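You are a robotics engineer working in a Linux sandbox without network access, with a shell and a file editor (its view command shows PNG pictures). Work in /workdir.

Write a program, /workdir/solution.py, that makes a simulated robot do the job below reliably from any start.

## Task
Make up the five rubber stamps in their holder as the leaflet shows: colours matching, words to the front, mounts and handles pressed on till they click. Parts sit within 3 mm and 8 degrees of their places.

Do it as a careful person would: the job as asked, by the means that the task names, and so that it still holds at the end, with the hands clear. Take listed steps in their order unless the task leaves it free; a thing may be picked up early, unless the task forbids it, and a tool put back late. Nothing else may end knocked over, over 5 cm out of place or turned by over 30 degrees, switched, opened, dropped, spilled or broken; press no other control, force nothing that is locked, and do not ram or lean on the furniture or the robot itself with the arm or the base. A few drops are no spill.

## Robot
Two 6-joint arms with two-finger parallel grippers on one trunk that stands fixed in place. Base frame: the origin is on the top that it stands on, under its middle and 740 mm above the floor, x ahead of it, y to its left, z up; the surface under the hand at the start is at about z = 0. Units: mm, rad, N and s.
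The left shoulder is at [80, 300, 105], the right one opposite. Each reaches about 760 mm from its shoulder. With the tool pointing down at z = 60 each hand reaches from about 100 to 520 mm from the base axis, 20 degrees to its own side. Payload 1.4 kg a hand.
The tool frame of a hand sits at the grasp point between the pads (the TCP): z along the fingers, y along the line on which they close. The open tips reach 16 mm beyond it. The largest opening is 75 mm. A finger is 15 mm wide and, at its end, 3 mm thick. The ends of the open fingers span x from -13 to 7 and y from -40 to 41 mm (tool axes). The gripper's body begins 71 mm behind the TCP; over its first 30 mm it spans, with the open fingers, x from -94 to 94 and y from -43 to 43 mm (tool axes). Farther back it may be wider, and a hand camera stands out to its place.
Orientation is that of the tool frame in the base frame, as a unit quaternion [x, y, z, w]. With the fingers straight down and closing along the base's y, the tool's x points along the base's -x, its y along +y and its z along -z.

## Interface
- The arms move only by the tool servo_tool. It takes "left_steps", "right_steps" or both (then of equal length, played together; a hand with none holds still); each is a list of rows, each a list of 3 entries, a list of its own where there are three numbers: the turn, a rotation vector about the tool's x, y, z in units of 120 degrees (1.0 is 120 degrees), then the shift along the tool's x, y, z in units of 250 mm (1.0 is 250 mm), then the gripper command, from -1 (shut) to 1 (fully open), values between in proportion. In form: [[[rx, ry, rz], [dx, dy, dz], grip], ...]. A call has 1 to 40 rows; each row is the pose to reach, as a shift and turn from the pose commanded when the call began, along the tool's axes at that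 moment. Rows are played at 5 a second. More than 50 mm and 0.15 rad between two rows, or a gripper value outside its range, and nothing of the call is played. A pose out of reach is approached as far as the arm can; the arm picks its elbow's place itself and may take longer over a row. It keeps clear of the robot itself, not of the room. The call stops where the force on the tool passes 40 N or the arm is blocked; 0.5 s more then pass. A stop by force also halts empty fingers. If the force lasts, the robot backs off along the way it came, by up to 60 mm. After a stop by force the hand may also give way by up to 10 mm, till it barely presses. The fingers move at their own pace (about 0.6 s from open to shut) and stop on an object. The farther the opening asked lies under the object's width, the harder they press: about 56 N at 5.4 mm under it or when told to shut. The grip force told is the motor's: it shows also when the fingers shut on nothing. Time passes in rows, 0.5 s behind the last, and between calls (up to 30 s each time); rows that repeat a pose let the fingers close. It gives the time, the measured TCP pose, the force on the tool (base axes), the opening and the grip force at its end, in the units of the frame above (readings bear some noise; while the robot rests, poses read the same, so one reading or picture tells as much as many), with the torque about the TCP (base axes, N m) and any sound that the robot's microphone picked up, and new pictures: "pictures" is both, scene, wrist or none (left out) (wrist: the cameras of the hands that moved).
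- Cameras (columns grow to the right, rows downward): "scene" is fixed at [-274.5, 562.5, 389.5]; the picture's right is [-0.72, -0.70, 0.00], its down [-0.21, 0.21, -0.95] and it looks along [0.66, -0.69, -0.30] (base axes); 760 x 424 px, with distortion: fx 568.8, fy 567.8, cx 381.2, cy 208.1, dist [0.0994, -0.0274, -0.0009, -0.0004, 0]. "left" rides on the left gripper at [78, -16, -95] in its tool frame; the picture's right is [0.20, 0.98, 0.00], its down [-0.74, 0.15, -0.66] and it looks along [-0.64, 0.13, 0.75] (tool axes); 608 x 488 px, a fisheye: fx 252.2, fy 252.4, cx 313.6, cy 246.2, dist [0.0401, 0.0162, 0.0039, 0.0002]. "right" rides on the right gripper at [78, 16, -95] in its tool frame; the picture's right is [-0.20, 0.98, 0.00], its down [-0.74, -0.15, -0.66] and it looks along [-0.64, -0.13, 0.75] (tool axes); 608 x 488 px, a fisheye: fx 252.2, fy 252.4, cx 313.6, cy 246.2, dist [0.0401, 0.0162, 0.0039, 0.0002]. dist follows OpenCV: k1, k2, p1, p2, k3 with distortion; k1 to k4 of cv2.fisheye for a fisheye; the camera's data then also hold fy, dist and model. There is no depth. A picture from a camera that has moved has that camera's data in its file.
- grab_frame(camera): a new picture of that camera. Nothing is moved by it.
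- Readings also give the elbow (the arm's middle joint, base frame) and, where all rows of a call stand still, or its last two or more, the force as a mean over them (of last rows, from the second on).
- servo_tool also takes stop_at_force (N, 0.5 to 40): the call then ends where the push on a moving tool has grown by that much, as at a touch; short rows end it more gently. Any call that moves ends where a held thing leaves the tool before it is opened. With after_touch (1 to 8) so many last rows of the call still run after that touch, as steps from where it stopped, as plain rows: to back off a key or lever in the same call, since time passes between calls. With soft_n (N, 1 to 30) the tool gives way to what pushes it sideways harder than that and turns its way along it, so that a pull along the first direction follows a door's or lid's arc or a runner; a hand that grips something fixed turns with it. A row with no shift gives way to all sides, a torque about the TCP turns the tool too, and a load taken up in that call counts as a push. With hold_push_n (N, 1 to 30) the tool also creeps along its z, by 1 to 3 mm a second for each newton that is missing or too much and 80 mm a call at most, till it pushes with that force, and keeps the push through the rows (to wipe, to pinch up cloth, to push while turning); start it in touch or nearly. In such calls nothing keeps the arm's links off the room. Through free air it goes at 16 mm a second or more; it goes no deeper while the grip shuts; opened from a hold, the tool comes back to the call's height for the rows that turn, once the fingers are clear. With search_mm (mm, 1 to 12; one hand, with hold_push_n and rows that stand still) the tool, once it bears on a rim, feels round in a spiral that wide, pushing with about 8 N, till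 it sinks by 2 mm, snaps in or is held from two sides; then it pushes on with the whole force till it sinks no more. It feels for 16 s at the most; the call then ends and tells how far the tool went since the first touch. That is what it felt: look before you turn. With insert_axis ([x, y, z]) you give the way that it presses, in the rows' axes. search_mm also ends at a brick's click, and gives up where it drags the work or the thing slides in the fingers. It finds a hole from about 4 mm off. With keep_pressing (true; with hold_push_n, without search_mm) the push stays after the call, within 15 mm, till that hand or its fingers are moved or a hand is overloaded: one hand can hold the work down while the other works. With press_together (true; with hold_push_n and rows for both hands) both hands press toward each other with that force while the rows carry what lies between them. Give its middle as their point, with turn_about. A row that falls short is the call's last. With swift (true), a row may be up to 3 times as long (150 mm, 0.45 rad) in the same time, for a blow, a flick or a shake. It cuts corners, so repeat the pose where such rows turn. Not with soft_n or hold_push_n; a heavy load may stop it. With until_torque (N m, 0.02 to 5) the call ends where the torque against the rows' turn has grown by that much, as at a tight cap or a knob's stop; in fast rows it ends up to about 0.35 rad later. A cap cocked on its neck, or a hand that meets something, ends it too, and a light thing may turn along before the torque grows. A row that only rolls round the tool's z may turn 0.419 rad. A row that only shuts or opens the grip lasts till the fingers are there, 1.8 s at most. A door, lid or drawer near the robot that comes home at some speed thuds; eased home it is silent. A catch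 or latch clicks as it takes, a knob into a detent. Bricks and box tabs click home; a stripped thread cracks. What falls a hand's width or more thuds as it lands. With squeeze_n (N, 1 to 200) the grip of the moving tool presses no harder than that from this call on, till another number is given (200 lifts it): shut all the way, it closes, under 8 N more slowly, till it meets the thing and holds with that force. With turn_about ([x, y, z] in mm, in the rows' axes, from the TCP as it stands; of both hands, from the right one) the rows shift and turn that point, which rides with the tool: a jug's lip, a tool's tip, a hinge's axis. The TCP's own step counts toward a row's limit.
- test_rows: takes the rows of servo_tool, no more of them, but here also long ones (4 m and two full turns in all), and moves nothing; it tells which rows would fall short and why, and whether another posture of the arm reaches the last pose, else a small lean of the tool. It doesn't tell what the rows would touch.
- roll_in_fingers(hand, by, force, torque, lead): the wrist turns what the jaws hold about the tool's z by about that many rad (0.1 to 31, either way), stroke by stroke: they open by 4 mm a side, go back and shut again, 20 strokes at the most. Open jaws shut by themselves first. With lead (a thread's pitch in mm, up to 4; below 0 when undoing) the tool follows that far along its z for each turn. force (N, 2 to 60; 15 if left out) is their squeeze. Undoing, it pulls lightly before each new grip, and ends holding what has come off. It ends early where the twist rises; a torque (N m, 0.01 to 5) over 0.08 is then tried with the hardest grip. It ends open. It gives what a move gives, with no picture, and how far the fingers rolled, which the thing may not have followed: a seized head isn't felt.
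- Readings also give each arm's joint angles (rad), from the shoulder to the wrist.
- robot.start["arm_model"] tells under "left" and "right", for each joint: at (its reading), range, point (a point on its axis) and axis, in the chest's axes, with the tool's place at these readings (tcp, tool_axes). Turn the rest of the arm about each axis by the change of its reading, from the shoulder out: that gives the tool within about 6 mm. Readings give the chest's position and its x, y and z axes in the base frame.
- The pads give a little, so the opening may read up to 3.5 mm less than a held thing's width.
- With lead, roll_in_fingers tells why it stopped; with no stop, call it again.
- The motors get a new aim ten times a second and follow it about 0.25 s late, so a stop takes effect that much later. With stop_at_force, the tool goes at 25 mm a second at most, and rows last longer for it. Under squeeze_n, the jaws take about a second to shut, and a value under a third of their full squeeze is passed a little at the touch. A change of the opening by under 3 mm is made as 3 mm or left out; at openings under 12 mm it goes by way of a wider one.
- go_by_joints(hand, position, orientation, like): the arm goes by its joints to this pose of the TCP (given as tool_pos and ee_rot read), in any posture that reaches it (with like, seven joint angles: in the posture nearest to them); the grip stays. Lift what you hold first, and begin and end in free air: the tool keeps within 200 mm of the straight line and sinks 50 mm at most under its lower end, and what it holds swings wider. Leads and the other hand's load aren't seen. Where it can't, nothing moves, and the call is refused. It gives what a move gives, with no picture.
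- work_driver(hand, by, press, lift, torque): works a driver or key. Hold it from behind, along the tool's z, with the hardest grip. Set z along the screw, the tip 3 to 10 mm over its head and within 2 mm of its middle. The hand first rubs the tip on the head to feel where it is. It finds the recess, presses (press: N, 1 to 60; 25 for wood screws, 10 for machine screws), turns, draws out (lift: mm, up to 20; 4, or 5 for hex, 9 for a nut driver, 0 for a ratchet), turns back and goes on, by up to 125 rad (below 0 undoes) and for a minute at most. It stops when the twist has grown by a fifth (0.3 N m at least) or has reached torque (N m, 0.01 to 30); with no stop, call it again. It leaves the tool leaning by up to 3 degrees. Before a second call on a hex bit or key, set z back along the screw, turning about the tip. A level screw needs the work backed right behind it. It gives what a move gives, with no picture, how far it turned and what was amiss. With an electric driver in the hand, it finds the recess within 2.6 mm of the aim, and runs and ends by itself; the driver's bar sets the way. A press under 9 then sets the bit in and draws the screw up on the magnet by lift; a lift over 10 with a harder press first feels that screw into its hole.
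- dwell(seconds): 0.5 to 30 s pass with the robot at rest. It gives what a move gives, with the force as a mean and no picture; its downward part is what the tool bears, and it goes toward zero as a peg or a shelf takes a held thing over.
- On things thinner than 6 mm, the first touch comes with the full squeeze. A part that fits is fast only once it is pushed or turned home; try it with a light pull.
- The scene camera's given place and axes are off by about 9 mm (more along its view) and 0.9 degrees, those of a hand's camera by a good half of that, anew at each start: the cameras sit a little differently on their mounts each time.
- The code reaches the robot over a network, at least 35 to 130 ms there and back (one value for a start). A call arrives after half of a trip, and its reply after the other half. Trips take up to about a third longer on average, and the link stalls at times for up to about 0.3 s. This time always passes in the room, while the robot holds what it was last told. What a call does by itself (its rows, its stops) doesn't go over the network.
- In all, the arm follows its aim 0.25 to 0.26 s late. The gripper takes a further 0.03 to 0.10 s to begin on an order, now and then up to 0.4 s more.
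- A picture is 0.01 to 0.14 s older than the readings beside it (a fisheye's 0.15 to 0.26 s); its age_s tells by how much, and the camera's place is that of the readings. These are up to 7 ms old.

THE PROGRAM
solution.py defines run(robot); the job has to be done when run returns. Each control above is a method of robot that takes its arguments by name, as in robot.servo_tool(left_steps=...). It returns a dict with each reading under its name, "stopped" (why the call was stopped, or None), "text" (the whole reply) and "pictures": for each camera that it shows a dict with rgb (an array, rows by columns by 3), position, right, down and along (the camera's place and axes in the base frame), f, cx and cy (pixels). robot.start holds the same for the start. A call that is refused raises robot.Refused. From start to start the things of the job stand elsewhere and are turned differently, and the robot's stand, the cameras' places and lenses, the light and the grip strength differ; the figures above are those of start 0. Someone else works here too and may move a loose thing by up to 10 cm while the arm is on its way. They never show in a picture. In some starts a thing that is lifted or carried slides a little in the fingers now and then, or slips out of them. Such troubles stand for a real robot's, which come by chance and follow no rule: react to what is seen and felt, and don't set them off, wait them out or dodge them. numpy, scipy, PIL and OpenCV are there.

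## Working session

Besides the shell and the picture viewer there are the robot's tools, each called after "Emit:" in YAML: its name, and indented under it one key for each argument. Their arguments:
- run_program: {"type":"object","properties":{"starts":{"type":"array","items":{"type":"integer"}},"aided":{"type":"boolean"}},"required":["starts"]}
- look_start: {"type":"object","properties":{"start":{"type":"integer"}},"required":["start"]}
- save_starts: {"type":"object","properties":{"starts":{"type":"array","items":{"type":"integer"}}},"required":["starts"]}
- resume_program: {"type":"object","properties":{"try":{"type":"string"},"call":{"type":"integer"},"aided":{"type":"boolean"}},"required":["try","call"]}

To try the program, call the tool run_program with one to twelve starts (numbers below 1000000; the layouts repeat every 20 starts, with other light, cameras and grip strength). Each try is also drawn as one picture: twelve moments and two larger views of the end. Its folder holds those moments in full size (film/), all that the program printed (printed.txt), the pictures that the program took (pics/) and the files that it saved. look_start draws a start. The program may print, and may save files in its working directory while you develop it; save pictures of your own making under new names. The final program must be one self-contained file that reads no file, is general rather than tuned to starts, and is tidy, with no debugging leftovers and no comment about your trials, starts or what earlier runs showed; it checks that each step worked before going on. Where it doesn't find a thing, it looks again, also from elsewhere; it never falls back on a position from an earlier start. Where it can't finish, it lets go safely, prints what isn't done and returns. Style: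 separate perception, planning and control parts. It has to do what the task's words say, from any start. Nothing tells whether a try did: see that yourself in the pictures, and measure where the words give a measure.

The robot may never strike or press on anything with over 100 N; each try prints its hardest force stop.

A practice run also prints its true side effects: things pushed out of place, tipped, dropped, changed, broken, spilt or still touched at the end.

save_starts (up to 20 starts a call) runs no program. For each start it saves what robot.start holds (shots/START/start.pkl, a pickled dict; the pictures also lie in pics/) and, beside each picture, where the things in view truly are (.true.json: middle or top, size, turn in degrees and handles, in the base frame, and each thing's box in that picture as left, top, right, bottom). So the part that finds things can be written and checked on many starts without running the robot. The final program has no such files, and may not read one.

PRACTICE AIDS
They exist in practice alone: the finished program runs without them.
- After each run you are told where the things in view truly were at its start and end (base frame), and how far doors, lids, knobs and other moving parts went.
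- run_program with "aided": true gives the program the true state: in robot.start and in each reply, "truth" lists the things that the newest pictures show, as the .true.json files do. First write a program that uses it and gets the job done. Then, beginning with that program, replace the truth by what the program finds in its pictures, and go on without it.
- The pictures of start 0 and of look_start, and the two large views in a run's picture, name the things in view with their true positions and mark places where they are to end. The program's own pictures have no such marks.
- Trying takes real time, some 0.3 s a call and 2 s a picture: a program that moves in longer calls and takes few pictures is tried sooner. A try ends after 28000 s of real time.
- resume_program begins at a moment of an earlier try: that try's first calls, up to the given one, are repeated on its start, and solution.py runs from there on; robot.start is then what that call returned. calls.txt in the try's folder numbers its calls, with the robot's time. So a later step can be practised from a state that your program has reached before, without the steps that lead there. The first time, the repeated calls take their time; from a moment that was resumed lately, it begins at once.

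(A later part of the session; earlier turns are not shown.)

```bash
cd /workdir; cat src/a_geometry.py src/b_shapes.py src/c_kinematics.py
```

```text
"""Make up five rubber stamps in their holder: all dies, then all mounts, then all handles.

Perception  fits models of the things to the wrist pictures; one Kalman filter keeps the poses
            of the things together with the errors of both arms and their cameras.
Planning    chooses grasps, places to set a part down on the way, and clear paths.
Control     moves the arms, picks parts up, seats them and checks every step.

Lengths are in mm, angles in rad, forces in N. A pose is a 4 x 4 matrix, a twist is a shift
followed by a rotation vector. The x axis of a part runs along its word, its front is -y.
"""
import re
from collections import Counter, namedtuple
from contextlib import suppress
from functools import lru_cache, partial
from itertools import product

import cv2
import numpy as np
from scipy.sparse.csgraph import dijkstra
from scipy.spatial import Delaunay
from scipy.spatial.distance import cdist
from scipy.spatial.transform import Rotation

# ======================================================================================
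# Geometry
# ======================================================================================

DEG = np.pi / 180
X, Y, Z = np.eye(3)
inv = np.linalg.inv
norm = np.linalg.norm


def unit(vectors):
    return vectors / (norm(vectors, axis=-1, keepdims=True) + 1e-12)


def skew(v):
    return np.array([[0, -v[2], v[1]], [v[2], 0, -v[0]], [-v[1], v[0], 0]])


def make_pose(rotation=np.eye(3), position=(0, 0, 0)):
    shape = np.broadcast_shapes(np.shape(rotation)[:-2], np.shape(position)[:-1])
    pose = np.zeros(shape + (4, 4))
    pose[..., :3, :3], pose[..., :3, 3], pose[..., 3, 3] = rotation, position, 1
    return pose


def shift(x=0.0, y=0.0, z=0.0):
    return make_pose(position=np.stack(np.broadcast_arrays(x, y, z), -1))


def turn(axis, angle):
    k, angle = skew(axis), np.asarray(angle, float)[..., None, None]
    return make_pose(np.eye(3) + np.sin(angle) * k + (1 - np.cos(angle)) * (k @ k))


def from_twist(twist):
    twist = np.asarray(twist, float)
    return make_pose(Rotation.from_rotvec(twist[..., 3:]).as_matrix(), twist[..., :3])


def to_twist(pose):
    return np.concatenate([pose[..., :3, 3], Rotation.from_matrix(pose[..., :3, :3]).as_rotvec()], -1)


def adjoint(pose):
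    """The matrix that takes twists from the pose's own axes to those of its parent."""
    rotation = pose[:3, :3]
    return np.block([[rotation, skew(pose[:3, 3]) @ rotation], [np.zeros((3, 3)), rotation]])


def transform(pose, points):
    points = np.asarray(points, float)
    if pose.ndim == 2:
        return points @ pose[:3, :3].T + pose[:3, 3]
    return points @ np.swapaxes(pose[..., :3, :3], -1, -2) + pose[..., None, :3, 3]


def moved(pose, offset):
    """The pose shifted along its parent's axes."""
    return make_pose(position=offset) @ pose


def heading(pose):
    return np.arctan2(pose[..., 1, 0], pose[..., 0, 0])


def wrap(angle):
    return (angle + np.pi) % (2 * np.pi) - np.pi


def spread(shifts, degrees):
    """Covariance of a twist from its standard deviations."""
    return np.diag(np.r_[np.broadcast_to(shifts, 3), np.broadcast_to(degrees, 3) * DEG] ** 2)


def in_own_axes(pose, covariance):
    """A twist covariance given along the parent's axes, restated along the pose's own."""
    change = np.kron(np.eye(2), pose[:3, :3].T)
    return change @ covariance @ change.T


class Boxes:
    """Oriented boxes that hide things from a camera and stand in the way of an arm."""

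    def __init__(self, boxes):
        self.inverse = inv(np.reshape([pose for pose, _ in boxes], (-1, 4, 4)))
        self.half = np.reshape([half for _, half in boxes], (-1, 1, 3))

    def distance(self, points):
        """Signed distance of each point to the nearest box."""
        excess = np.abs(transform(self.inverse, points.reshape(-1, 3))) - self.half
        signed = norm(np.maximum(excess, 0), axis=-1) + np.minimum(excess.max(-1), 0)
        return signed.min(0, initial=1e3).reshape(points.shape[:-1])

    def hide(self, eye, points):
        """Whether a box lies between the eye and each point."""
        start = transform(self.inverse, eye[None])
        step = transform(self.inverse, points + unit(eye - points) * 1.5) - start + 1e-9
        one, other = (-self.half - start) / step, (self.half - start) / step
        enter = np.maximum(np.minimum(one, other).max(-1), 0)
        leave = np.minimum(np.maximum(one, other).min(-1), 1)
        return (enter < leave).any(0)


# ======================================================================================
# Models of the things
# ======================================================================================

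COLOURS = ('blue', 'red', 'green', 'yellow', 'white')
FOOTPRINT = dict(zip(COLOURS, ((56, 26), (50, 32), (44, 26), (40, 36), (34, 30))))
POCKET_X = dict(zip(COLOURS, (-126.8, -52.4, 16.0, 79.4, 137.8)))
POCKET_PLAY, POCKET_DEPTH = 0.7, 5.0
HOLDER_SIZE = (335.0, 70.0, 21.0)
RACK_SIZE, RACK_PITCH = (300.0, 50.0, 16.0), 62.0
DIE_HEIGHT, DIE_PEG = 10.0, 6.0
MOUNT_HEIGHT = 18.0
HANDLE_PEG = 10.0
HANDLE_PROFILE = np.array([(0, 3.6), (9.99, 3.6), (10, 8), (14, 8), (18, 5.5), (30, 6.3), (42, 13.3), (51, 13.3),
                           (55, 11), (57.6, 6), (58, 0)])
KNOB_MIDDLE, KNOB_WIDTH = np.array([0, 0, 46.0]), 26.6
FINGER_OUTLINE = np.array([(-53.5, 2.4, -40), (-7.25, 0, 13.4), (6.3, 0, 15.4), (7.3, 2.6, 15.1),
                           (7.25, 7.5, -12.2), (7.25, 21.5, -46)])
LEAFLET_SIZE, LEAFLET_DEPTH = (420.0, 300.0), 193.0
LEAFLET_SHEET = turn(X, 62 * DEG)
# The dark bars of its print: both ends and the half thickness.
LEAFLET_BARS = ((-190, 199, -78, 185, 9), (-58, 197, 56, 181, 14), (76, 195, 192, 180, 16), (-196, 53, -78, 40, 10),
                (-58, 72, 56, 60, 12), (76, 65, 195, 65, 12), (-192, 285, 132, 285, 6), (74, 131, 194, 131, 6))

# Colours against the table's, as logarithms: a line in the plane of red / green and blue / green
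# that runs from glaring to matt, the width of that line, and the range of brightness.
Material = namedtuple('Material', 'start end width brightness')
PALETTE = {
    'table': Material((0.0, 0.0), (0.01, -0.01), 0.028, (-0.6, 0.2)),
    'blue': Material((-0.16, 0.40), (-0.62, 0.86), 0.08, (-1.2, 0.3)),
    'red': Material((0.28, 0.08), (1.35, 0.0), 0.10, (-1.5, 0.3)),
    'green': Material((-0.22, -0.08), (-1.05, -0.40), 0.08, (-1.2, 0.3)),
    'yellow': Material((0.06, -0.36), (0.16, -1.50), 0.055, (-1.0, 0.4)),
    'white': Material((-0.04, 0.07), (-0.12, 0.22), 0.028, (-0.15, 0.8)),
    'wood': Material((0.085, -0.11), (0.17, -0.27), 0.032, (-0.7, 0.15)),
    'brown': Material((0.07, -0.03), (0.21, -0.24), 0.042, (-1.4, -0.3)),
    'slate': Material((-0.055, 0.10), (-0.135, 0.26), 0.028, (-0.5, 0.4)),
    'pocket': Material((-0.055, 0.10), (-0.135, 0.26), 0.028, (-0.9, -0.15)),
    'dark': Material((-0.06, 0.12), (0.10, 0.0), 0.07, (-2.5, -0.7)),
}
MATERIALS = tuple(PALETTE)

Edges = namedtuple('Edges', 'point along inward line')
Patches = namedtuple('Patches', 'point area material')


class Shape:
    """A rigid thing: edges of its plain faces, coloured patches of its surface, and boxes round it."""

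    def __init__(self, spacing):
        self.spacing = spacing
        self.edges, self.patches, self.boxes = [], [], []
        self.tags = {}

    def add_box(self, size, centre):
        self.boxes.append((shift(*centre), np.array(size) / 2))

    def add_edge(self, start, end, normal, inward, twin=(0, 0, 0), tag=''):
        """A border of a face whose colour is plain from there as far as `inward` reaches.

        `twin` is the normal of a face of the same colour beyond it: the border shows only while little of that is in sight.
        """
        start, end = np.array(start, float), np.array(end, float)
        start, end = start + unit(end - start) * 0.8, end - unit(end - start) * 0.8
        count = max(1, round(norm(end - start) / self.spacing))
        along = (end - start) / count / 2
        line = len(self.edges)
        self.edges += [np.r_[start + (2 * i + 1) * along, along, inward, normal, twin, line] for i in range(count)]
        self.tags[line] = tag

    def add_circle(self, centre, radius, normal, plain, tag=''):
        line = len(self.edges)
        self.tags[line] = tag
        for angle in np.arange(0, 360, 30) * DEG:
            outward = np.array([np.cos(angle), np.sin(angle), 0])
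            self.edges.append(np.r_[centre + radius * outward, np.cross(Z, outward) * radius / 5, plain * outward, normal, 0 * Z, line])

    def add_face(self, centre, right, up, material, plain=(0, 0, 0, 0), twins=(0, 0, 0, 0), tag=''):
        """A rectangle seen from outside; `plain` and `twins` are for its left, right, lower and upper edge."""
        centre, right, up = (np.array(v, float) for v in (centre, right, up))
        normal = unit(np.cross(right, up))
        for k, (depth, twin, out, along) in enumerate(zip(plain, twins, (-right, right, -up, up), (up, up, right, right))):
            if depth:
                self.add_edge(centre + out - along, centre + out + along, normal, -unit(out) * depth, twin * unit(out), tag + ' ' + 'lrdu'[k])
        if material:
            counts = [max(1, round(1.6 * norm(v) / self.spacing)) for v in (right, up)]
            area = 4 * norm(right) * norm(up) / np.prod(counts)
            self.patches += [np.r_[centre + ((2 * i + 1) / counts[0] - 1) * right + ((2 * j + 1) / counts[1] - 1) * up,
                                   normal * area, MATERIALS.index(material)]
                             for i in range(counts[0]) for j in range(counts[1])]

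    def add_walls(self, half_x, half_y, low, high, material, plain=(0, 0, 0, 0), twins=(0, 0, 0, 0), sides=(-Y, X, Y, -X), tag=''):
        half = np.array([half_x, half_y, 0])
        for out in sides:
            self.add_face(out * half + Z * (low + high) / 2, np.cross(Z, out) * half, Z * (high - low) / 2,
                          material, plain, twins, tag + ('x' if out[0] else 'y'))

    def finish(self):
        self.edges, patches = np.reshape(self.edges, (-1, 16)), np.reshape(self.patches, (-1, 7))
        self.patches = Patches(patches[:, :3], patches[:, 3:6], patches[:, 6].astype(int))
        return self

    def outline(self, eye):
        """The edges of the faces that are turned to the eye."""
        point, along, inward, normal, twin, line = np.hsplit(self.edges, (3, 6, 9, 12, 15))
        sight = unit(eye - point)
        return select(Edges(point, along, inward, line[:, 0]), ((sight * normal).sum(1) > 0.12) & ((sight * twin).sum(1) < 0.33))

    def surface(self, eye):
        """The patches that are turned to the eye."""
        return select(self.patches, ((eye - self.patches.point) * self.patches.area).sum(1) > 0)


class HandleShape(Shape):
    """The turned handle, from the tip of its peg along z."""

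    def __init__(self, colour):
        super().__init__(3.5)
        self.add_box((24, 24, 24), (0, 0, 46))
        self.add_box((14, 14, 24), (0, 0, 22))
        self.add_box((6, 6, 10), (0, 0, 5))
        rings = []
        for k, ((z0, r0), (z1, r1)) in enumerate(zip(HANDLE_PROFILE, HANDLE_PROFILE[1:])):
            length = np.hypot(z1 - z0, r1 - r0)
            count = max(1, round(length / self.spacing))
            rings += [(z0 + (z1 - z0) * s, r0 + (r1 - r0) * s, (r0 - r1) / length, (z1 - z0) / length, length / count, k)
                      for s in (np.arange(count) + 0.5) / count]
        self.rings = np.array(rings)
        for z, radius, normal_z, normal_r, width, _ in rings:
            for angle in np.arange(0, 360, 36) * DEG + z:
                out = np.array([np.cos(angle), np.sin(angle), 0])
                self.patches.append(np.r_[out * radius + Z * z, (out * normal_r + Z * normal_z) * width * radius * 36 * DEG,
                                          MATERIALS.index(colour if z >= HANDLE_PEG - 0.1 else 'wood')])
        self.finish()

    @staticmethod
    def in_sight(eye, points):
        way = points[:, None] + unit(eye - points)[:, None] * np.arange(1.5, 50, 2.5)[:, None]
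        radius = np.interp(way[..., 2], *HANDLE_PROFILE.T, left=0, right=0)
        return (norm(way[..., :2], axis=-1) > radius - 0.15).all(1)

    def outline(self, eye):
        """The silhouette: it runs along the flanks and round the corners of the profile."""
        distance, bearing = norm(eye[:2]) + 1e-6, np.arctan2(eye[1], eye[0])
        found = []
        for z, radius, normal_z, normal_r, width, line in self.rings:
            cosine = (radius + normal_z / (normal_r + 1e-9) * (z - eye[2])) / distance
            for angle in bearing + np.arccos(cosine) * np.array([-1, 1]) if abs(cosine) < 1 else ():
                out = np.array([np.cos(angle), np.sin(angle), 0])
                found.append(np.r_[out * radius + Z * z, (Z * normal_r - out * normal_z) * width / 2,
                                   -(out * normal_r + Z * normal_z) * 3, line])
        steps = np.diff(HANDLE_PROFILE, axis=0)
        slopes = np.arctan2(-steps[:, 1], steps[:, 0])
        for k, ((z, radius), below, above) in enumerate(zip(HANDLE_PROFILE, np.r_[-np.pi / 2, slopes], slopes)):
            angles = bearing + np.linspace(0, 2 * np.pi, int(radius) * 2 + 2, endpoint=False)
            out = np.c_[np.cos(angles), np.sin(angles), 0 * angles]
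            points = out * radius + Z * z
            sight = unit(eye - points)
            facing = [(sight * (out * np.cos(s) + Z * np.sin(s))).sum(1) > 0 for s in (below, above)]
            along = np.cross(Z, out)
            inward = unit(np.cross(along, sight))
            inward *= -np.sign(inward @ Z * np.sin((below + above) / 2)
                               + (inward * out).sum(1) * np.cos((below + above) / 2))[:, None]
            found += list(np.c_[points, along * 1.2, inward * 3, 0 * angles + k][(facing[0] != facing[1]) & (above > below)])
        found = np.reshape(found, (-1, 10))
        found = found[self.in_sight(eye, found[:, :3]) & ((found[:, 2] > HANDLE_PEG - 0.1) | (abs(unit(eye)[2]) < 0.6))]
        return Edges(found[:, :3], found[:, 3:6], found[:, 6:9], found[:, 9])

    def surface(self, eye):
        patches = super().surface(eye)
        return select(patches, self.in_sight(eye, patches.point))


def select(record, keep):
    return type(record)(*(field[keep] for field in record))


def die_shape(colour):
    x, y = np.array(FOOTPRINT[colour]) / 2
    shape = Shape(4.0)
    shape.add_box((2 * x, 2 * y, DIE_HEIGHT), (0, 0, DIE_HEIGHT / 2))
    shape.add_box((7, 7, DIE_PEG), (0, 0, DIE_HEIGHT + DIE_PEG / 2))
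    shape.add_face((0, y / 2 - 2, DIE_HEIGHT), X * x, Y * (y / 2 + 2), colour, (5, 5, 0, 4), (1, 1, 1, 1), 'top')
    shape.add_face((0, -y / 2 - 2, DIE_HEIGHT), X * x, Y * (y / 2 - 2), colour, (1.5, 1.5, 1.5, 0), (1, 1, 1, 1), 'word')
    shape.add_walls(x, y, 5.6, DIE_HEIGHT, colour, (4, 4, 2.5, 2.5), (1, 1, 0, 1), tag='plate')
    shape.add_walls(x, y, 1.5, 3.5, 'red', (0, 0, 1.2, 0), tag='rubber')
    shape.add_face((0, 0, 1.5), X * x, -Y * y, 'red', (2, 2, 2, 2), tag='under')
    return shape.finish()


def mount_shape(colour):
    x, y = np.array(FOOTPRINT[colour]) / 2
    height, label = MOUNT_HEIGHT, -4.5
    shape = Shape(4.0)
    shape.add_box((2 * x, 2 * y, height), (0, 0, height / 2))
    shape.add_face((0, (y + label) / 2, height), X * x, Y * (y - label) / 2, 'wood', (5, 5, 0, 4), tag='top')
    for sign in (-1, 1):
        shape.add_edge((sign * 5, label, height), (sign * (x - 1), label, height), Z, Y * 4, tag='label border')
    shape.add_face((0, (1 - y + label) / 2, height), X * (x - 1), Y * (y - 1 + label) / 2, colour, (0, 0, 1, 0), tag='toplabel')
    shape.add_face((0, -y, height / 2), X * (x - 1), Z * (height / 2 - 1.5), colour, (0, 0, 1.5, 1.5), tag='frontlabel')
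    shape.add_walls(x, y, 0, height, 'wood', (5, 5, 5, 5), sides=(X, Y, -X), tag='wall')
    shape.add_face((0, 0, 0), X * x, -Y * y, 'wood', (5, 5, 5, 5), tag='under')
    shape.add_circle(Z * height, 4.0, Z, -3, 'hole')
    shape.add_circle(Z * 0, 4.0, -Z, -3, 'lower hole')
    return shape.finish()


def holder_shape():
    x, y, height = HOLDER_SIZE[0] / 2, HOLDER_SIZE[1] / 2, HOLDER_SIZE[2]
    floor = height - POCKET_DEPTH
    shape = Shape(8.0)
    shape.add_box((2 * x, 2 * y, floor), (0, 0, floor / 2))
    shape.add_face((0, 0, height), X * x, Y * y, None, (5, 5, 7, 7), tag='top')
    shape.add_walls(x, y, 0, height, 'slate', (6, 6, 4, 0), tag='wall')
    bars = [-x]
    for colour in COLOURS:
        middle, (a, b) = POCKET_X[colour], np.array(FOOTPRINT[colour]) / 2 + POCKET_PLAY
        bars += [middle - a, middle + a]
        shape.add_face((middle, 0, floor), X * a, Y * b, 'pocket')
        for sign in (-1, 1):
            shape.add_edge((middle + sign * a, -b, height), (middle + sign * a, b, height), Z, X * sign * 5, tag='pocket x')
            shape.add_edge((middle - a, sign * b, height), (middle + a, sign * b, height), Z, Y * sign * 7, tag='pocket y')
            shape.add_face((middle, sign * (y + b) / 2, height), X * a, Y * (y - b) / 2, 'slate')
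            shape.add_box((2 * a, y - b, POCKET_DEPTH), (middle, sign * (y + b) / 2, (floor + height) / 2))
    for left, right in np.reshape(bars + [x], (-1, 2)):
        shape.add_face(((left + right) / 2, 0, height), X * (right - left) / 2, Y * y, 'slate')
        shape.add_box((right - left, 2 * y, POCKET_DEPTH), ((left + right) / 2, 0, (floor + height) / 2))
    return shape.finish()


def rack_shape():
    x, y, height = RACK_SIZE[0] / 2, RACK_SIZE[1] / 2, RACK_SIZE[2]
    shape = Shape(8.0)
    shape.add_box(RACK_SIZE, (0, 0, height / 2))
    shape.add_face((0, 0, height), X * x, Y * y, 'brown', (8, 8, 8, 8), tag='top')
    shape.add_walls(x, y, 0, height, 'brown', (6, 6, 6, 0), tag='wall')
    return shape.finish()


def leaflet_shape():
    """The stand, from the middle of the lower edge of its sheet; the room ends behind it."""
    width, length = LEAFLET_SIZE
    up = LEAFLET_SHEET[:3, 1] * length
    shape = Shape(15.0)
    shape.add_face(up / 2, X * width / 2, up / 2, None, (5, 5, 4, 5), tag='sheet')
    shape.boxes.append((LEAFLET_SHEET @ shift(0, length / 2, -10), np.array([width / 2, length / 2, 10])))
    shape.add_box((width, LEAFLET_DEPTH, 4), (0, LEAFLET_DEPTH / 2, 2))
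    shape.add_box((width, LEAFLET_DEPTH - up[1], up[2]), (0, (LEAFLET_DEPTH + up[1]) / 2, up[2] / 2))
    shape.add_box((3000, 100, 1500), (0, LEAFLET_DEPTH + 50, 0))
    return shape.finish()


@lru_cache(maxsize=8)
def finger_shape(opening):
    """The outline of both fingers in the tool's frame, as the wrist camera sees it."""
    shape = Shape(4.0)
    towards_camera = unit(X - Z)
    for sign in (-1, 1):
        corners = (FINGER_OUTLINE + Y * opening / 2) * (1, sign, 1)
        for k, (start, end, inward) in enumerate(zip(corners, corners[1:], (X * 5, -Z * 4, -Z * 4, -Y * sign * 2.5, -Y * sign * 4))):
            shape.add_edge(start, end, towards_camera, inward, tag='finger %d' % k)
    return shape.finish()


def centre_of(shape):
    return shape.patches.point.mean(0)


def resting_poses(kind, colour):
    """How a thing can lie on a level surface with its middle over the origin; the usual way first."""
    if kind == 'handle':
        return [shift(0, 0, 11.4) @ turn(Y, 80.6 * DEG) @ shift(z=-29)]
    if kind not in ('die', 'mount'):
        return [np.eye(4)]
    x, y = np.array(FOOTPRINT[colour]) / 2
    z = (DIE_HEIGHT if kind == 'die' else MOUNT_HEIGHT) / 2
    ways = [(X, 0, z), (X, 90, y), (X, -90, y), (Y, 90, x), (Y, -90, x)]
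    if kind == 'mount':
        ways.append((X, 180, z))
    else:
        slope = np.arctan2(DIE_PEG, y - 3.5)
        ways += [(X, 180 + sign * slope / DEG, y * np.sin(slope) + z * np.cos(slope)) for sign in (-1, 1)]
    return [shift(z=height) @ turn(axis, angle * DEG) @ shift(z=-z) for axis, angle, height in ways]


# ======================================================================================
# Kinematics
# ======================================================================================

SIDES = ('left', 'right')
ARM_BASE = {'left': np.array([60.0, 300, 105]), 'right': np.array([60.0, -300, 105])}
JOINT_AXES = (Z, Y, Y, Y, -X, -Z)
JOINT_ZEROS = np.array([0, 0, 90, 90, 90, 0]) * DEG
LINKS = np.array([(0, 0, 0), (20, 0, 0), (0, 0, 264), (245, 0, 60), (0, 0, -74), (0, 0, 0)], float)
JOINT_LOW = np.array([-2.58, -1.535, 0.035, -1.535, 0.035, -2.059])
JOINT_HIGH = np.array([2.58, 2.059, 3.054, 1.535, 3.106, 2.059])
JOINT_STIFFNESS = np.array([80.0, 80, 80, 11, 10, 10])
LINK_WEIGHTS = np.array([13.7, 9.8, 4.4, 3.9, 6.9])
LINK_CENTRES = ((0, 0, 132), (120, 0, 50), (10, 0, -50), (0, 0, -10), (-10, 0, -70))
DOWN = turn(Y, np.pi)
FLANGE_TO_TOOL = shift(-44, 0, -166.3) @ DOWN
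MAX_OPENING = 75.0


def link_frames(side, joints):
    """The frame behind each joint, then that of the tool."""
    frames, frame = [], shift(*ARM_BASE[side])
    for i, (link, axis) in enumerate(zip(LINKS, JOINT_AXES)):
        frame = frame @ shift(*link) @ turn(axis, joints[..., i] - JOINT_ZEROS[i])
        frames.append(frame)
    return frames + [frame @ FLANGE_TO_TOOL]


def forward(side, joints):
    return link_frames(side, joints)[-1]


def inverse(side, pose):
    """Joint angles for tool poses, elbow up; NaN where the arm is too short."""
    flange = pose @ inv(FLANGE_TO_TOOL)
    x, y, z = np.moveaxis(flange[..., :3, 3] - ARM_BASE[side], -1, 0)
    bearing = np.arctan2(y, x)
    wrist = turn(Z, -bearing) @ flange
    pitch = np.arctan2(wrist[..., 0, 2], wrist[..., 2, 2])
    sideways = -np.arcsin(np.clip(wrist[..., 1, 2], -1, 1))
    roll = np.arctan2(wrist[..., 1, 0], wrist[..., 1, 1])
    out = np.hypot(x, y) - LINKS[1, 0] - LINKS[4, 2] * np.sin(pitch)
    up = z - LINKS[4, 2] * np.cos(pitch)
    upper, fore, span = norm(LINKS[2]), norm(LINKS[3]), np.hypot(out, up)
    with np.errstate(invalid='ignore'):
        rise = np.arctan2(up, out) + np.arccos((upper ** 2 + span ** 2 - fore ** 2) / (2 * upper * span))
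    shoulder = np.pi / 2 - rise
    forearm = np.arctan2(LINKS[3, 2], LINKS[3, 0]) - np.arctan2(up - upper * np.sin(rise), out - upper * np.cos(rise))
    return np.stack([bearing, shoulder, forearm - shoulder, pitch - forearm, -sideways, -roll], -1) + JOINT_ZEROS


def joint_room(joints):
    """How far the joints are from their nearest limit, counting a stretched elbow as one."""
    room = np.minimum(joints - JOINT_LOW, JOINT_HIGH - joints).min(-1)
    return np.nan_to_num(np.minimum(room, joints[..., 2] - 0.45), nan=-1.0)


def load_torques(frames, points):
    """The torque on each joint, in N m, for each N that pulls each of the points down."""
    origins = np.stack([frame[..., :3, 3] for frame in frames[:6]], -2)
    axes = np.stack([frame[..., :3, :3] @ axis for frame, axis in zip(frames, JOINT_AXES)], -2)
    levers = (points[..., :, None, :] - origins[..., None, :, :]) / 1000
    return levers[..., 0] * axes[..., None, :, 1] - levers[..., 1] * axes[..., None, :, 0]


def give_under_load(frames, point):
    """How far each joint has to be aimed beyond its place for each N that the arm presses down with at a point."""
    return load_torques(frames, point[None])[0] / JOINT_STIFFNESS


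def gravity_torques(side, joints):
    """Rough load on each joint in N m, for the sag of the arm."""
    frames = link_frames(side, joints)
    centres = np.stack([frame[..., :3, :3] @ centre + frame[..., :3, 3] for frame, centre in zip(frames[1:], LINK_CENTRES)], -2)
    return LINK_WEIGHTS @ np.tril(load_torques(frames, centres), 1)


def camera_mount(side):
    """Nominal pose of a wrist camera in the tool's frame."""
    axes = np.array([(-0.2026, -0.7387, -0.6429), (0.9793, -0.1528, -0.133), (0, -0.6565, 0.7543)])
    mount = make_pose(Rotation.from_matrix(axes).as_matrix(), (78, 16.2, -95))
    return mount if side == 'right' else np.diag([1, -1, 1, 1]) @ mount @ np.diag([-1, 1, 1, 1])
```

```bash
cd /workdir; cat src/d_world.py src/e_vision.py
```

```text
# ======================================================================================
# Perception: the filter over arms, cameras and things
# ======================================================================================

ON_TABLE = spread((30, 30, 0.1), (0.1, 0.1, 15))
MODEL_ERROR = spread(0.15, 0.1)


class Frame(namedtuple('Frame', 'pose jacobian')):
    """A pose, and how it moves along its own axes with each number of the filter's state."""

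    def then(self, step):
        return Frame(self.pose @ step, adjoint(inv(step)) @ self.jacobian)

    def seen_from(self, other):
        pose = inv(other.pose) @ self.pose
        return Frame(pose, self.jacobian - adjoint(inv(pose)) @ other.jacobian)


class Thing:
    """A thing in the room. Its parent is None for the table, the side of a hand, or another thing."""

    def __init__(self, kind, colour, shape):
        self.kind, self.colour, self.shape = kind, colour, shape
        self.name = f'{colour} {kind}' if colour else kind
        self.parent, self.anchor = None, None
        self.sure = self.tumbled = False

    @property
    def known(self):
        return self.anchor is not None and (not isinstance(self.parent, Thing) or self.parent.known)


class World:
    """Extended Kalman filter over the errors of the arms and cameras and the poses of the things."""

    ARM_ERRORS = {
        'base': spread((25, 15, 8), 0.15),
        'joints': np.diag(np.array([0.6, 0.6, 0.7, 3.2, 2.0, 2.2]) * DEG) ** 2,
        'sag': np.diag(np.array([0, 0.04, 0.06, 0.3, 0.3, 0.3]) * DEG) ** 2,
        'play': np.diag(np.array([0.14, 0.08, 0.08, 0.12, 0.12, 0.12]) * DEG) ** 2,
        'tool': spread((0.5, 0.5, 1.5), 0.1),
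        'camera': spread((3, 3, 6), 0.4),
    }
    TOOL_OFFSET = shift(z=-3.0)

    def __init__(self, things, start_joints):
        self.things = things
        keys = [(side, name) for side in SIDES for name in self.ARM_ERRORS] + things
        self.block = {key: slice(6 * i, 6 * i + 6) for i, key in enumerate(keys)}
        self.state = np.zeros(6 * len(keys))
        self.covariance = np.zeros((len(self.state),) * 2)
        self.joints = {}
        self.barred = {side: [] for side in SIDES}
        for side in SIDES:
            for name, covariance in self.ARM_ERRORS.items():
                self.loosen((side, name), covariance)
            # However the hand is truly turned, its fingertips are near to where they are read.
            self.set_joints(side, start_joints[side])
            self.correct(lambda: self.frame(side), self.pose(side), np.eye(3, 6) / 2.0, np.zeros(3))

    def error(self, key):
        return self.state[self.block[key]]

    def loosen(self, key, covariance):
        self.covariance[self.block[key], self.block[key]] += covariance

    def set_joints(self, side, joints):
        """Take new readings. The farther an arm has moved, the less is known of its play."""
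        travel = np.abs(joints - self.joints.get(side, joints)).max()
        kept, block = np.exp(-travel / 0.06), self.block[side, 'play']
        self.state[block] *= kept
        self.covariance[block] *= kept
        self.covariance[:, block] *= kept
        self.loosen((side, 'play'), self.ARM_ERRORS['play'] * (1 - kept ** 2))
        self.loosen((side, 'joints'), self.ARM_ERRORS['play'] * 0.05 * min(travel, 1))
        self.joints[side] = joints

    # ---- frames ----

    def varied(self, frame, key):
        frame = frame.then(from_twist(self.error(key)))
        frame.jacobian[:, self.block[key]] += np.eye(6)
        return frame

    def true_joints(self, side, joints):
        return (joints + self.error((side, 'joints')) + self.error((side, 'play'))
                + self.error((side, 'sag')) * gravity_torques(side, joints))

    def base_error(self, side):
        return shift(*ARM_BASE[side]) @ from_twist(self.error((side, 'base'))) @ shift(*-ARM_BASE[side])

    def frame(self, of):
        """The frame of the table (None), of a hand (its side) or of a thing."""
        origin = Frame(np.eye(4), np.zeros((6, len(self.state))))
        if of is None:
            return origin
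        if of not in SIDES:
            return self.varied(self.frame(of.parent).then(of.anchor), of)
        frame = self.varied(origin.then(shift(*ARM_BASE[of])), (of, 'base'))
        angles, torques = self.true_joints(of, self.joints[of]) - JOINT_ZEROS, gravity_torques(of, self.joints[of])
        for i, (link, axis) in enumerate(zip(LINKS, JOINT_AXES)):
            frame = frame.then(shift(*link) @ turn(axis, angles[i]))
            for name, gain in (('joints', 1), ('play', 1), ('sag', torques[i])):
                frame.jacobian[3:, self.block[of, name].start + i] += axis * gain
        return self.varied(frame.then(FLANGE_TO_TOOL @ self.TOOL_OFFSET), (of, 'tool'))

    def camera_frame(self, side):
        return self.varied(self.frame(side).then(camera_mount(side)), (side, 'camera'))

    def pose(self, of):
        return self.frame(of).pose

    def local_pose(self, thing):
        """The pose of a thing in its parent's frame."""
        return thing.anchor @ from_twist(self.error(thing))

    def local_pose_in(self, thing, other):
        return inv(self.pose(other)) @ self.pose(thing)

    def middle(self, thing):
        return transform(self.pose(thing), centre_of(thing.shape))

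    def with_riders(self, thing):
        """A thing and all that stands on it."""
        return [thing] + [rider for other in self.things if other.known and other.parent is thing for rider in self.with_riders(other)]

    def mount(self, side):
        return camera_mount(side) @ from_twist(self.error((side, 'camera')))

    def uncertainty(self, frame):
        return frame.jacobian @ self.covariance @ frame.jacobian.T

    def true_frames(self, side, joints):
        """Where the links and the tool truly are at these readings."""
        frames = [self.base_error(side) @ frame for frame in link_frames(side, self.true_joints(side, joints))]
        return frames[:-1] + [frames[-1] @ self.TOOL_OFFSET @ from_twist(self.error((side, 'tool')))]

    def joints_for(self, side, pose):
        """The readings at which the tool truly has this pose."""
        tool = self.TOOL_OFFSET @ from_twist(self.error((side, 'tool')))
        true = inverse(side, inv(self.base_error(side)) @ pose @ inv(tool))
        return true - (self.true_joints(side, true) - true)

    def boxes(self, leave_out=()):
        poses = {thing: self.pose(thing) for thing in self.things if thing.known and thing not in leave_out}
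        return [(pose @ box, half) for thing, pose in poses.items() for box, half in thing.shape.boxes]

    # ---- changes ----

    def save(self):
        return self.state.copy(), self.covariance.copy(), dict(self.joints), [dict(vars(thing)) for thing in self.things]

    def restore(self, saved):
        self.state, self.covariance, self.joints = (value.copy() for value in saved[:3])
        for thing, fields in zip(self.things, saved[3]):
            vars(thing).update(fields)

    def put(self, thing, parent, pose, covariance):
        """Start afresh on a thing; pose and covariance are in the parent's axes."""
        block = self.block[thing]
        thing.parent, thing.anchor = parent, pose
        self.state[block] = self.covariance[block] = self.covariance[:, block] = 0
        self.loosen(thing, in_own_axes(pose, covariance))

    def forget(self, thing):
        """Drop what is known of a thing's place; what stands on it keeps its place on it."""
        thing.parent, thing.anchor, thing.sure = None, None, False

    def hand_over(self, thing, parent):
        """Leave a thing where it is, but let it ride with another parent from now on."""
        relative, block = self.frame(thing).seen_from(self.frame(parent)), self.block[thing]
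        thing.parent, thing.anchor = parent, relative.pose
        self.state[block] = 0
        self.covariance[block] = relative.jacobian @ self.covariance
        self.covariance[:, block] = self.covariance @ relative.jacobian.T

    def unsettle(self, thing, covariance):
        """Allow that a thing has moved by so much along its parent's axes."""
        self.loosen(thing, in_own_axes(self.local_pose(thing), covariance))

    def correct(self, predict, pose, rows, values, limit=np.inf):
        """Take in that `rows` times the twist from `pose` to the frame `predict()` equals `values`.

        Nothing changes if that is more surprising than `limit`; returns whether it was taken in.
        """
        before = self.state.copy()
        noise = np.eye(len(rows)) + rows @ MODEL_ERROR @ rows.T
        for _ in range(3):
            frame = predict()
            jacobian = rows @ frame.jacobian
            innovation = values - rows @ to_twist(inv(pose) @ frame.pose) + jacobian @ (self.state - before)
            weight = inv(jacobian @ self.covariance @ jacobian.T + noise)
            gain = self.covariance @ jacobian.T @ weight
            self.state = before + gain @ innovation
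        self.surprise = innovation @ weight @ innovation
        if self.surprise > limit:
            self.state = before
            return False
        self.covariance -= gain @ (jacobian @ self.covariance)
        self.covariance = (self.covariance + self.covariance.T) / 2
        return True


# ======================================================================================
# Perception: fitting a shape to a picture
# ======================================================================================

COLOUR_AXES = np.array([(1, -1, 0), (0, -1, 1), (1 / 3, 1 / 3, 1 / 3)], np.float32).T
COLOUR_LOW, COLOUR_STEP = np.array([-1.1, -1.4, -1.6]), np.array([0.016, 0.02, 0.15])
COLOUR_CELLS = np.array([145, 120, 18])
SWELLING = 0.4
WORK_CENTRE = np.array([320.0, -150, 0])

Fit = namedtuple('Fit', 'pose rows values matched seen detail')


class Picture:
    """A fisheye picture from a wrist camera."""

    def __init__(self, data):
        self.focal, self.centre = np.array([data['f'], data['fy']]), np.array([data['cx'], data['cy']])
        self.distortion = np.r_[np.array(data['dist'])[::-1], 1]
        axes = np.array([data['right'], data['down'], data['along']]).T
        self.read_pose = make_pose(Rotation.from_matrix(axes).as_matrix(), data['position'])
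        self.rgb = cv2.GaussianBlur(data['rgb'].astype(np.float32), (0, 0), 0.6)
        rows, columns = np.indices(self.rgb.shape[:2])
        self.rays = self.ray(np.dstack([columns, rows]))
        self.lens = (np.hypot(columns - self.centre[0], rows - self.centre[1]) < 293) & (rows > 2) & (rows < 370)
        self.usable = self.lens.astype(np.float32)
        self.fits = {}

    def project(self, points):
        x, y, z = np.moveaxis(points, -1, 0)
        radius = np.sqrt(x * x + y * y) + 1e-9
        angle = np.arctan2(radius, z)
        scale = angle * np.polyval(self.distortion, angle * angle) / radius
        return np.stack([x * scale * self.focal[0] + self.centre[0], y * scale * self.focal[1] + self.centre[1]], -1)

    def ray(self, pixels):
        plane = (pixels - self.centre) / self.focal
        angles = np.linspace(0, 1.6, 400)
        angle = np.interp(norm(plane, axis=-1), angles * np.polyval(self.distortion, angles ** 2), angles)
        return np.concatenate([unit(plane) * np.sin(angle)[..., None], np.cos(angle)[..., None]], -1)

    def mask_fingers(self, mount, opening):
        """Mark what the fingers cover as not usable."""
        covered = np.zeros(self.lens.shape, np.uint8)
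        root = [(7.25, 0, -46), (-53.5, 20, -46)]
        pieces = (np.r_[FINGER_OUTLINE[:5], [(-22, 7.5, -12)]],
                  np.r_[FINGER_OUTLINE[[0, 4, 5]], root, [(7.25, 0, -12)]],
                  np.r_[FINGER_OUTLINE[[0, 5]], root, [(7.25, 27, -60), (7.25, 22, -75), (-70, 0, -75), (7.25, 0, -75)]])
        for sign in (-1, 1):
            for piece in pieces:
                corners = transform(inv(mount), (piece + Y * opening / 2) * (1, sign, 1))
                share = np.linspace(0, 1, 6)[:, None, None, None]
                pixels = self.project(corners[:, None] * share + corners * (1 - share)).reshape(-1, 2)
                cv2.fillConvexPoly(covered, cv2.convexHull(np.round(pixels).astype(np.int32)), 1)
        covered = cv2.dilate(covered, np.ones((5, 5), np.uint8))
        self.usable = (self.lens & (covered == 0)).astype(np.float32)

    def relate_to_table(self, camera, boxes):
        """Express every pixel's colour against that of the bare table round it, whatever the light."""
        size = self.rgb.shape[1::-1]
        colour = np.log(self.rgb + 6) @ COLOUR_AXES
        coarse = cv2.resize(colour, None, fx=1 / 8, fy=1 / 8, interpolation=cv2.INTER_AREA)
        eye, rays = camera[:3, 3], self.rays[4::8, 4::8] @ camera[:3, :3].T
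        spots = eye + rays * (eye[2] / np.maximum(-rays[..., 2:], 1e-3))
        bare = cv2.erode(self.usable, np.ones((9, 9)))[4::8, 4::8] > 0
        bare &= (norm(spots - WORK_CENTRE, axis=-1) < 800) & ~boxes.hide(eye, spots.reshape(-1, 3)).reshape(bare.shape)
        likely = bare * np.exp(-(norm(spots - WORK_CENTRE, axis=-1) / 500) ** 4) / (1 + np.exp((coarse[..., 1] + 0.1) / 0.04))
        table = np.array([np.quantile(channel.ravel(), 0.5, weights=likely.ravel() + 1e-9, method='inverted_cdf')
                          for channel in np.moveaxis(coarse, -1, 0)])
        for tolerance, width in (((0.06, 0.12, 0.8), 5.0), ((0.04, 0.07, 0.35), 2.5)):
            weight = (bare * np.exp(-0.5 * (((coarse - table) / tolerance) ** 2).sum(-1)))[..., None]
            total = cv2.GaussianBlur(np.dstack([(coarse - table) * weight, weight]), (0, 0), width)
            table = table + total[..., :3] / (total[..., 3:] + 0.02)
        self.colour = (colour - cv2.resize(table, size, interpolation=cv2.INTER_LINEAR)).astype(np.float32)
        self.unclaimed = self.usable.copy()

    def claim(self, shape, pose):
        """Keep the pixels that a known thing accounts for out of the search for others."""
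        pixels = self.project(transform(pose, shape.patches.point))
        inside = np.zeros(self.lens.shape, np.uint8)
        for part in np.array_split(pixels[np.argsort(shape.patches.point[:, 0])], 1 + int(np.ptp(shape.patches.point[:, 0]) / 90)):
            cv2.fillConvexPoly(inside, cv2.convexHull(np.round(part).astype(np.int32)), 1)
        rows, columns = np.nonzero(cv2.dilate(inside, np.ones((9, 9), np.uint8)))
        own = evidence(self.colour[rows, columns][:, None], np.unique(shape.patches.material)).max(1) > -0.6
        self.unclaimed[rows[own], columns[own]] = 0

    @lru_cache(maxsize=4)
    def softened(self, width):
        return np.log(cv2.GaussianBlur(self.rgb, (0, 0), width) + 10)


def sample(image, pixels, interpolation=cv2.INTER_LINEAR):
    """Values of an image at pixels of any array shape; zero outside."""
    count = pixels.size // 2
    sheet = np.zeros((count // 256 + 1, 256, 2), np.float32)
    sheet.reshape(-1, 2)[:count] = pixels.reshape(-1, 2)
    values = cv2.remap(image, sheet, None, interpolation).reshape((-1,) + image.shape[2:])
    return values[:count].reshape(pixels.shape[:-1] + image.shape[2:])


@lru_cache(maxsize=1)
def evidence_table():
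    grid = COLOUR_LOW + COLOUR_STEP * np.moveaxis(np.indices(COLOUR_CELLS, np.float32), 0, -1)
    likeness = []
    for start, end, width, (darkest, brightest) in PALETTE.values():
        offset, line = grid[..., :2] - start, np.subtract(end, start)
        share = np.clip(offset @ line / (line @ line), 0, 1)
        misfit = (norm(offset - share[..., None] * line, axis=-1) / width) ** 2
        misfit += ((grid[..., 2] - np.clip(grid[..., 2], darkest, brightest)) / 0.2) ** 2
        likeness.append((1 + misfit / 4) ** -3)
    likeness = np.stack(likeness, -1)
    return (2 * likeness / np.maximum(likeness.max(-1, keepdims=True), 0.1) - 1).astype(np.float32)


def evidence(colours, materials):
    """From 1, where no material suits a colour better than this one, down to -1."""
    cells = np.clip((colours - COLOUR_LOW) / COLOUR_STEP + 0.5, 0, COLOUR_CELLS - 1).astype(int)
    return evidence_table()[cells[..., 0], cells[..., 1], cells[..., 2], materials]


def colour_score(picture, patches, poses, mask):
    """For each pose in the camera's frame, how well the picture has the patches' colours: -1 to 1."""
    points = transform(poses, patches.point)
    area = np.maximum(-(points * (patches.area @ np.swapaxes(poses[:, :3, :3], 1, 2))).sum(-1), 0)
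    pixels = picture.project(points)
    agreement = evidence(sample(picture.colour, pixels), patches.material) * sample(mask, pixels)
    return (area * agreement).sum(1) / (area.sum(1) + 1e-9)


def visible_edges(picture, shape, pose, blockers):
    """The edges in sight, with their pixels, half spans, outward normals and plain widths."""
    edges = shape.outline(inv(pose)[:3, 3])
    points = transform(pose, edges.point)
    pixels = picture.project(points)
    span = picture.project(transform(pose, edges.point + edges.along)) - pixels
    normal = unit(span[:, ::-1] * (1, -1))
    inward = picture.project(transform(pose, edges.point + edges.inward)) - pixels
    plain = (inward * normal).sum(1)
    normal *= -np.sign(plain)[:, None]
    around = pixels[:, None] + np.stack([span, -span, 2 * normal, -2 * normal], 1)
    keep = (np.abs(plain) > 1.0) & (norm(span, axis=1) > 0.4) & (sample(picture.usable, around) > 0.9).all(1)
    keep &= ~blockers.hide(np.zeros(3), points) & ~blockers.hide(np.zeros(3), transform(pose, edges.point + edges.inward))
    return select(edges, keep), pixels[keep], span[keep], normal[keep], np.abs(plain[keep])


def find_steps(picture, pixels, span, normal, plain, reach):
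    """How far out along its normal each edge's colour ends, and with what contrast."""
    along = pixels[:, None] + span[:, None] * np.linspace(-0.8, 0.8, 5)[:, None]
    offsets = np.arange(-reach - 2, reach + 2.1, 0.5)
    profile = sample(picture.rgb, along[:, :, None] + normal[:, None, None] * offsets[:, None], cv2.INTER_CUBIC).mean(1)
    depth = np.minimum(plain[:, None], reach + 1.5) * (1.0, 0.8)
    inner = sample(picture.rgb, along[:, :, None] - normal[:, None, None] * depth[:, None, :, None])
    inner = np.median(inner.reshape(len(pixels), -1, 3), axis=1)
    change = norm(profile - inner[:, None], axis=2) / (norm(profile, axis=2).mean(1, keepdims=True) + 15)
    slope = change[:, 2:] - change[:, :-2]
    first = np.clip(1 - change[:, :-6] / (change[:, 6:] + 1e-6), 0, 1)
    rank = np.sqrt(np.maximum(slope[:, 2:-2], 0)) * first * np.exp(-0.5 * (offsets[3:-3] / reach) ** 2)
    rank *= (slope[:, 2:-2] >= slope[:, 1:-3]) & (slope[:, 2:-2] >= slope[:, 3:-1])
    index, best = np.arange(len(pixels)), rank.argmax(1) + 2
    left, peak, right = (slope[index, best + k] for k in (-1, 0, 1))
    fraction = np.clip(0.5 * (left - right) / np.minimum(left - 2 * peak + right, -1e-6), -0.5, 0.5)
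    return offsets[best + 1] + 0.5 * fraction, np.where(rank.max(1) > 0, peak, 0)


def whiten(system, weight, line, bias):
    """Scale equations to unit noise, where all those of one line also share an error of the size `bias`."""
    member = (line == np.unique(line)[:, None]) * weight
    total = member.sum(1, keepdims=True) + 1e-9
    shared = (1 - 1 / np.sqrt(1 + member @ bias[:, None] ** 2)) * (member @ system) / total
    return (system - shared[np.unique(line, return_inverse=True)[1]]) * np.sqrt(weight)[:, None]


def fit_edges(picture, shape, pose, prior, blockers, reaches=(5, 3, 2, 2)):
    """Refine the pose of a shape in the camera's frame; `prior` is a pose with its covariance.

    Blur and glare make a thing look swollen or shrunk all round; that is fitted too, and then left aside.
    """
    nudges = from_twist(np.eye(6) * 1e-4)
    stiffness = inv(prior[1] + spread(0.01, 0.01))
    for reach in reaches:
        edges, pixels, span, normal, plain = visible_edges(picture, shape, pose, blockers)
        if len(pixels) < 6:
            return None
        offset, contrast = find_steps(picture, pixels, span, normal, plain, reach)
        jacobian = ((picture.project(transform(pose @ nudges, edges.point)) - pixels) * normal).sum(-1).T / 1e-4
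        precision = (contrast > 0.012) / (0.4 ** 2 + (0.02 / (contrast + 1e-6)) ** 2)
        pull, residual = to_twist(inv(pose) @ prior[0]), offset
        for scale in (reach / 2, reach / 3, reach / 3, reach / 3):
            weight = precision / (1 + (residual / scale) ** 2) ** 2
            system = whiten(np.c_[np.ones(len(offset)), jacobian, offset], weight, edges.line, 0.25 + 0.6 / plain)
            square = np.linalg.qr(np.r_[np.eye(1, 8) / SWELLING, system], mode='r')
            rows, values = square[1:7, 1:7], square[1:7, 7]
            step = np.linalg.solve(rows.T @ rows + stiffness, rows.T @ values + stiffness @ pull)
            residual = offset - jacobian @ step - (square[0, 7] - square[0, 1:7] @ step) / square[0, 0]
        pose = pose @ from_twist(step)
    matched = int(((np.abs(residual) < 1.0) & (contrast > 0.02)).sum())
    return Fit(pose, rows, values - rows @ step, matched, len(pixels),
               (edges, pixels, normal, offset, residual, contrast))


def search_pose(picture, shape, pose, covariance, blockers, mask, samples=250):
    """The likeliest pose within a spread, by colours and edges, through ever narrower sampling."""
    random = np.random.default_rng(0)
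    centre, stiffness = pose, inv(covariance + spread(0.01, 0.01))
    for width in (3.0, 2.0, 2.0, 1.2):
        twists = random.multivariate_normal(np.zeros(6), covariance, samples, method='eigh')
        twists[0] = 0
        poses = pose @ from_twist(twists)
        away = to_twist(inv(centre) @ poses)
        score = -0.002 * ((away @ stiffness) * away).sum(1)
        patches = shape.surface(inv(pose)[:3, 3])
        patches = select(patches, ~blockers.hide(np.zeros(3), transform(pose, patches.point)))
        if len(patches.point):
            score += colour_score(picture, select(patches, slice(None, None, 1 + len(patches.point) // 150)), poses, mask)
        edges, _, _, normal, _ = visible_edges(picture, shape, pose, blockers)
        if len(normal):
            pixels = picture.project(transform(poses, edges.point))
            outer, inner = (sample(picture.softened(width), pixels + normal * width * sign) for sign in (1.2, -1.2))
            contrast = norm(outer - inner, axis=-1)
            score += (contrast / (contrast + 0.15) * sample(picture.usable, pixels)).mean(1)
        best = twists[np.argsort(-score)[:max(12, samples // 25)]]
        pose = pose @ from_twist(best[:4].mean(0))
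        covariance = np.cov(best.T) + 0.08 * covariance
    return pose


def word_side(picture, thing, pose):
    """Above zero if the lettering on a die's or mount's top lies at its front, below if at its back."""
    x, y = np.array(FOOTPRINT[thing.colour]) / 2
    grid = np.dstack(np.meshgrid(np.arange(3 - x, x - 3, 0.5), np.linspace(6.5, y - 3, 5), DIE_HEIGHT if thing.kind == 'die' else MOUNT_HEIGHT))
    busy = []
    for sign in (-1, 1):
        pixels = picture.project(transform(pose, grid * (1, sign, 1)))
        shade, clear = sample(picture.colour, pixels)[..., 2], sample(picture.usable, pixels) > 0.9
        clear = clear[:, 4:] & clear[:, :-4] & (np.abs(grid[:, 2:-2, 0]) > 5)
        busy.append(np.quantile(np.abs(shade[:, 4:] - shade[:, :-4])[clear], 0.6) + 0.01 if clear.mean() > 0.2 else None)
    return 0.0 if None in busy else float(np.log(busy[0] / busy[1]))


def leaflet_score(picture, poses, per_bar):
    """How clearly the bars of the print stand out from the paper above and below them."""
    share = np.linspace(0, 1, per_bar + 2)[1:-1] if per_bar < 5 else np.linspace(0, 1, per_bar)
    points = np.array([[(x0 + (x1 - x0) * s, y0 + (y1 - y0) * s + side * (half + 9), 0) for side in (0, -1, 1)]
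                       for x0, y0, x1, y1, half in LEAFLET_BARS for s in share])
    pixels = picture.project(transform(poses @ LEAFLET_SHEET, points.reshape(-1, 3)))
    shade = sample(picture.softened(2.0).mean(-1), pixels).reshape(len(poses), -1, 3)
    clear = sample(picture.usable, pixels).reshape(len(poses), -1, 3).min(-1)
    ridge = np.minimum(shade[..., 1], shade[..., 2]) - shade[..., 0] - 0.5 * np.abs(shade[..., 1] - shade[..., 2])
    return (np.clip(ridge / 0.25, -0.5, 1) * clear).mean(1)
```

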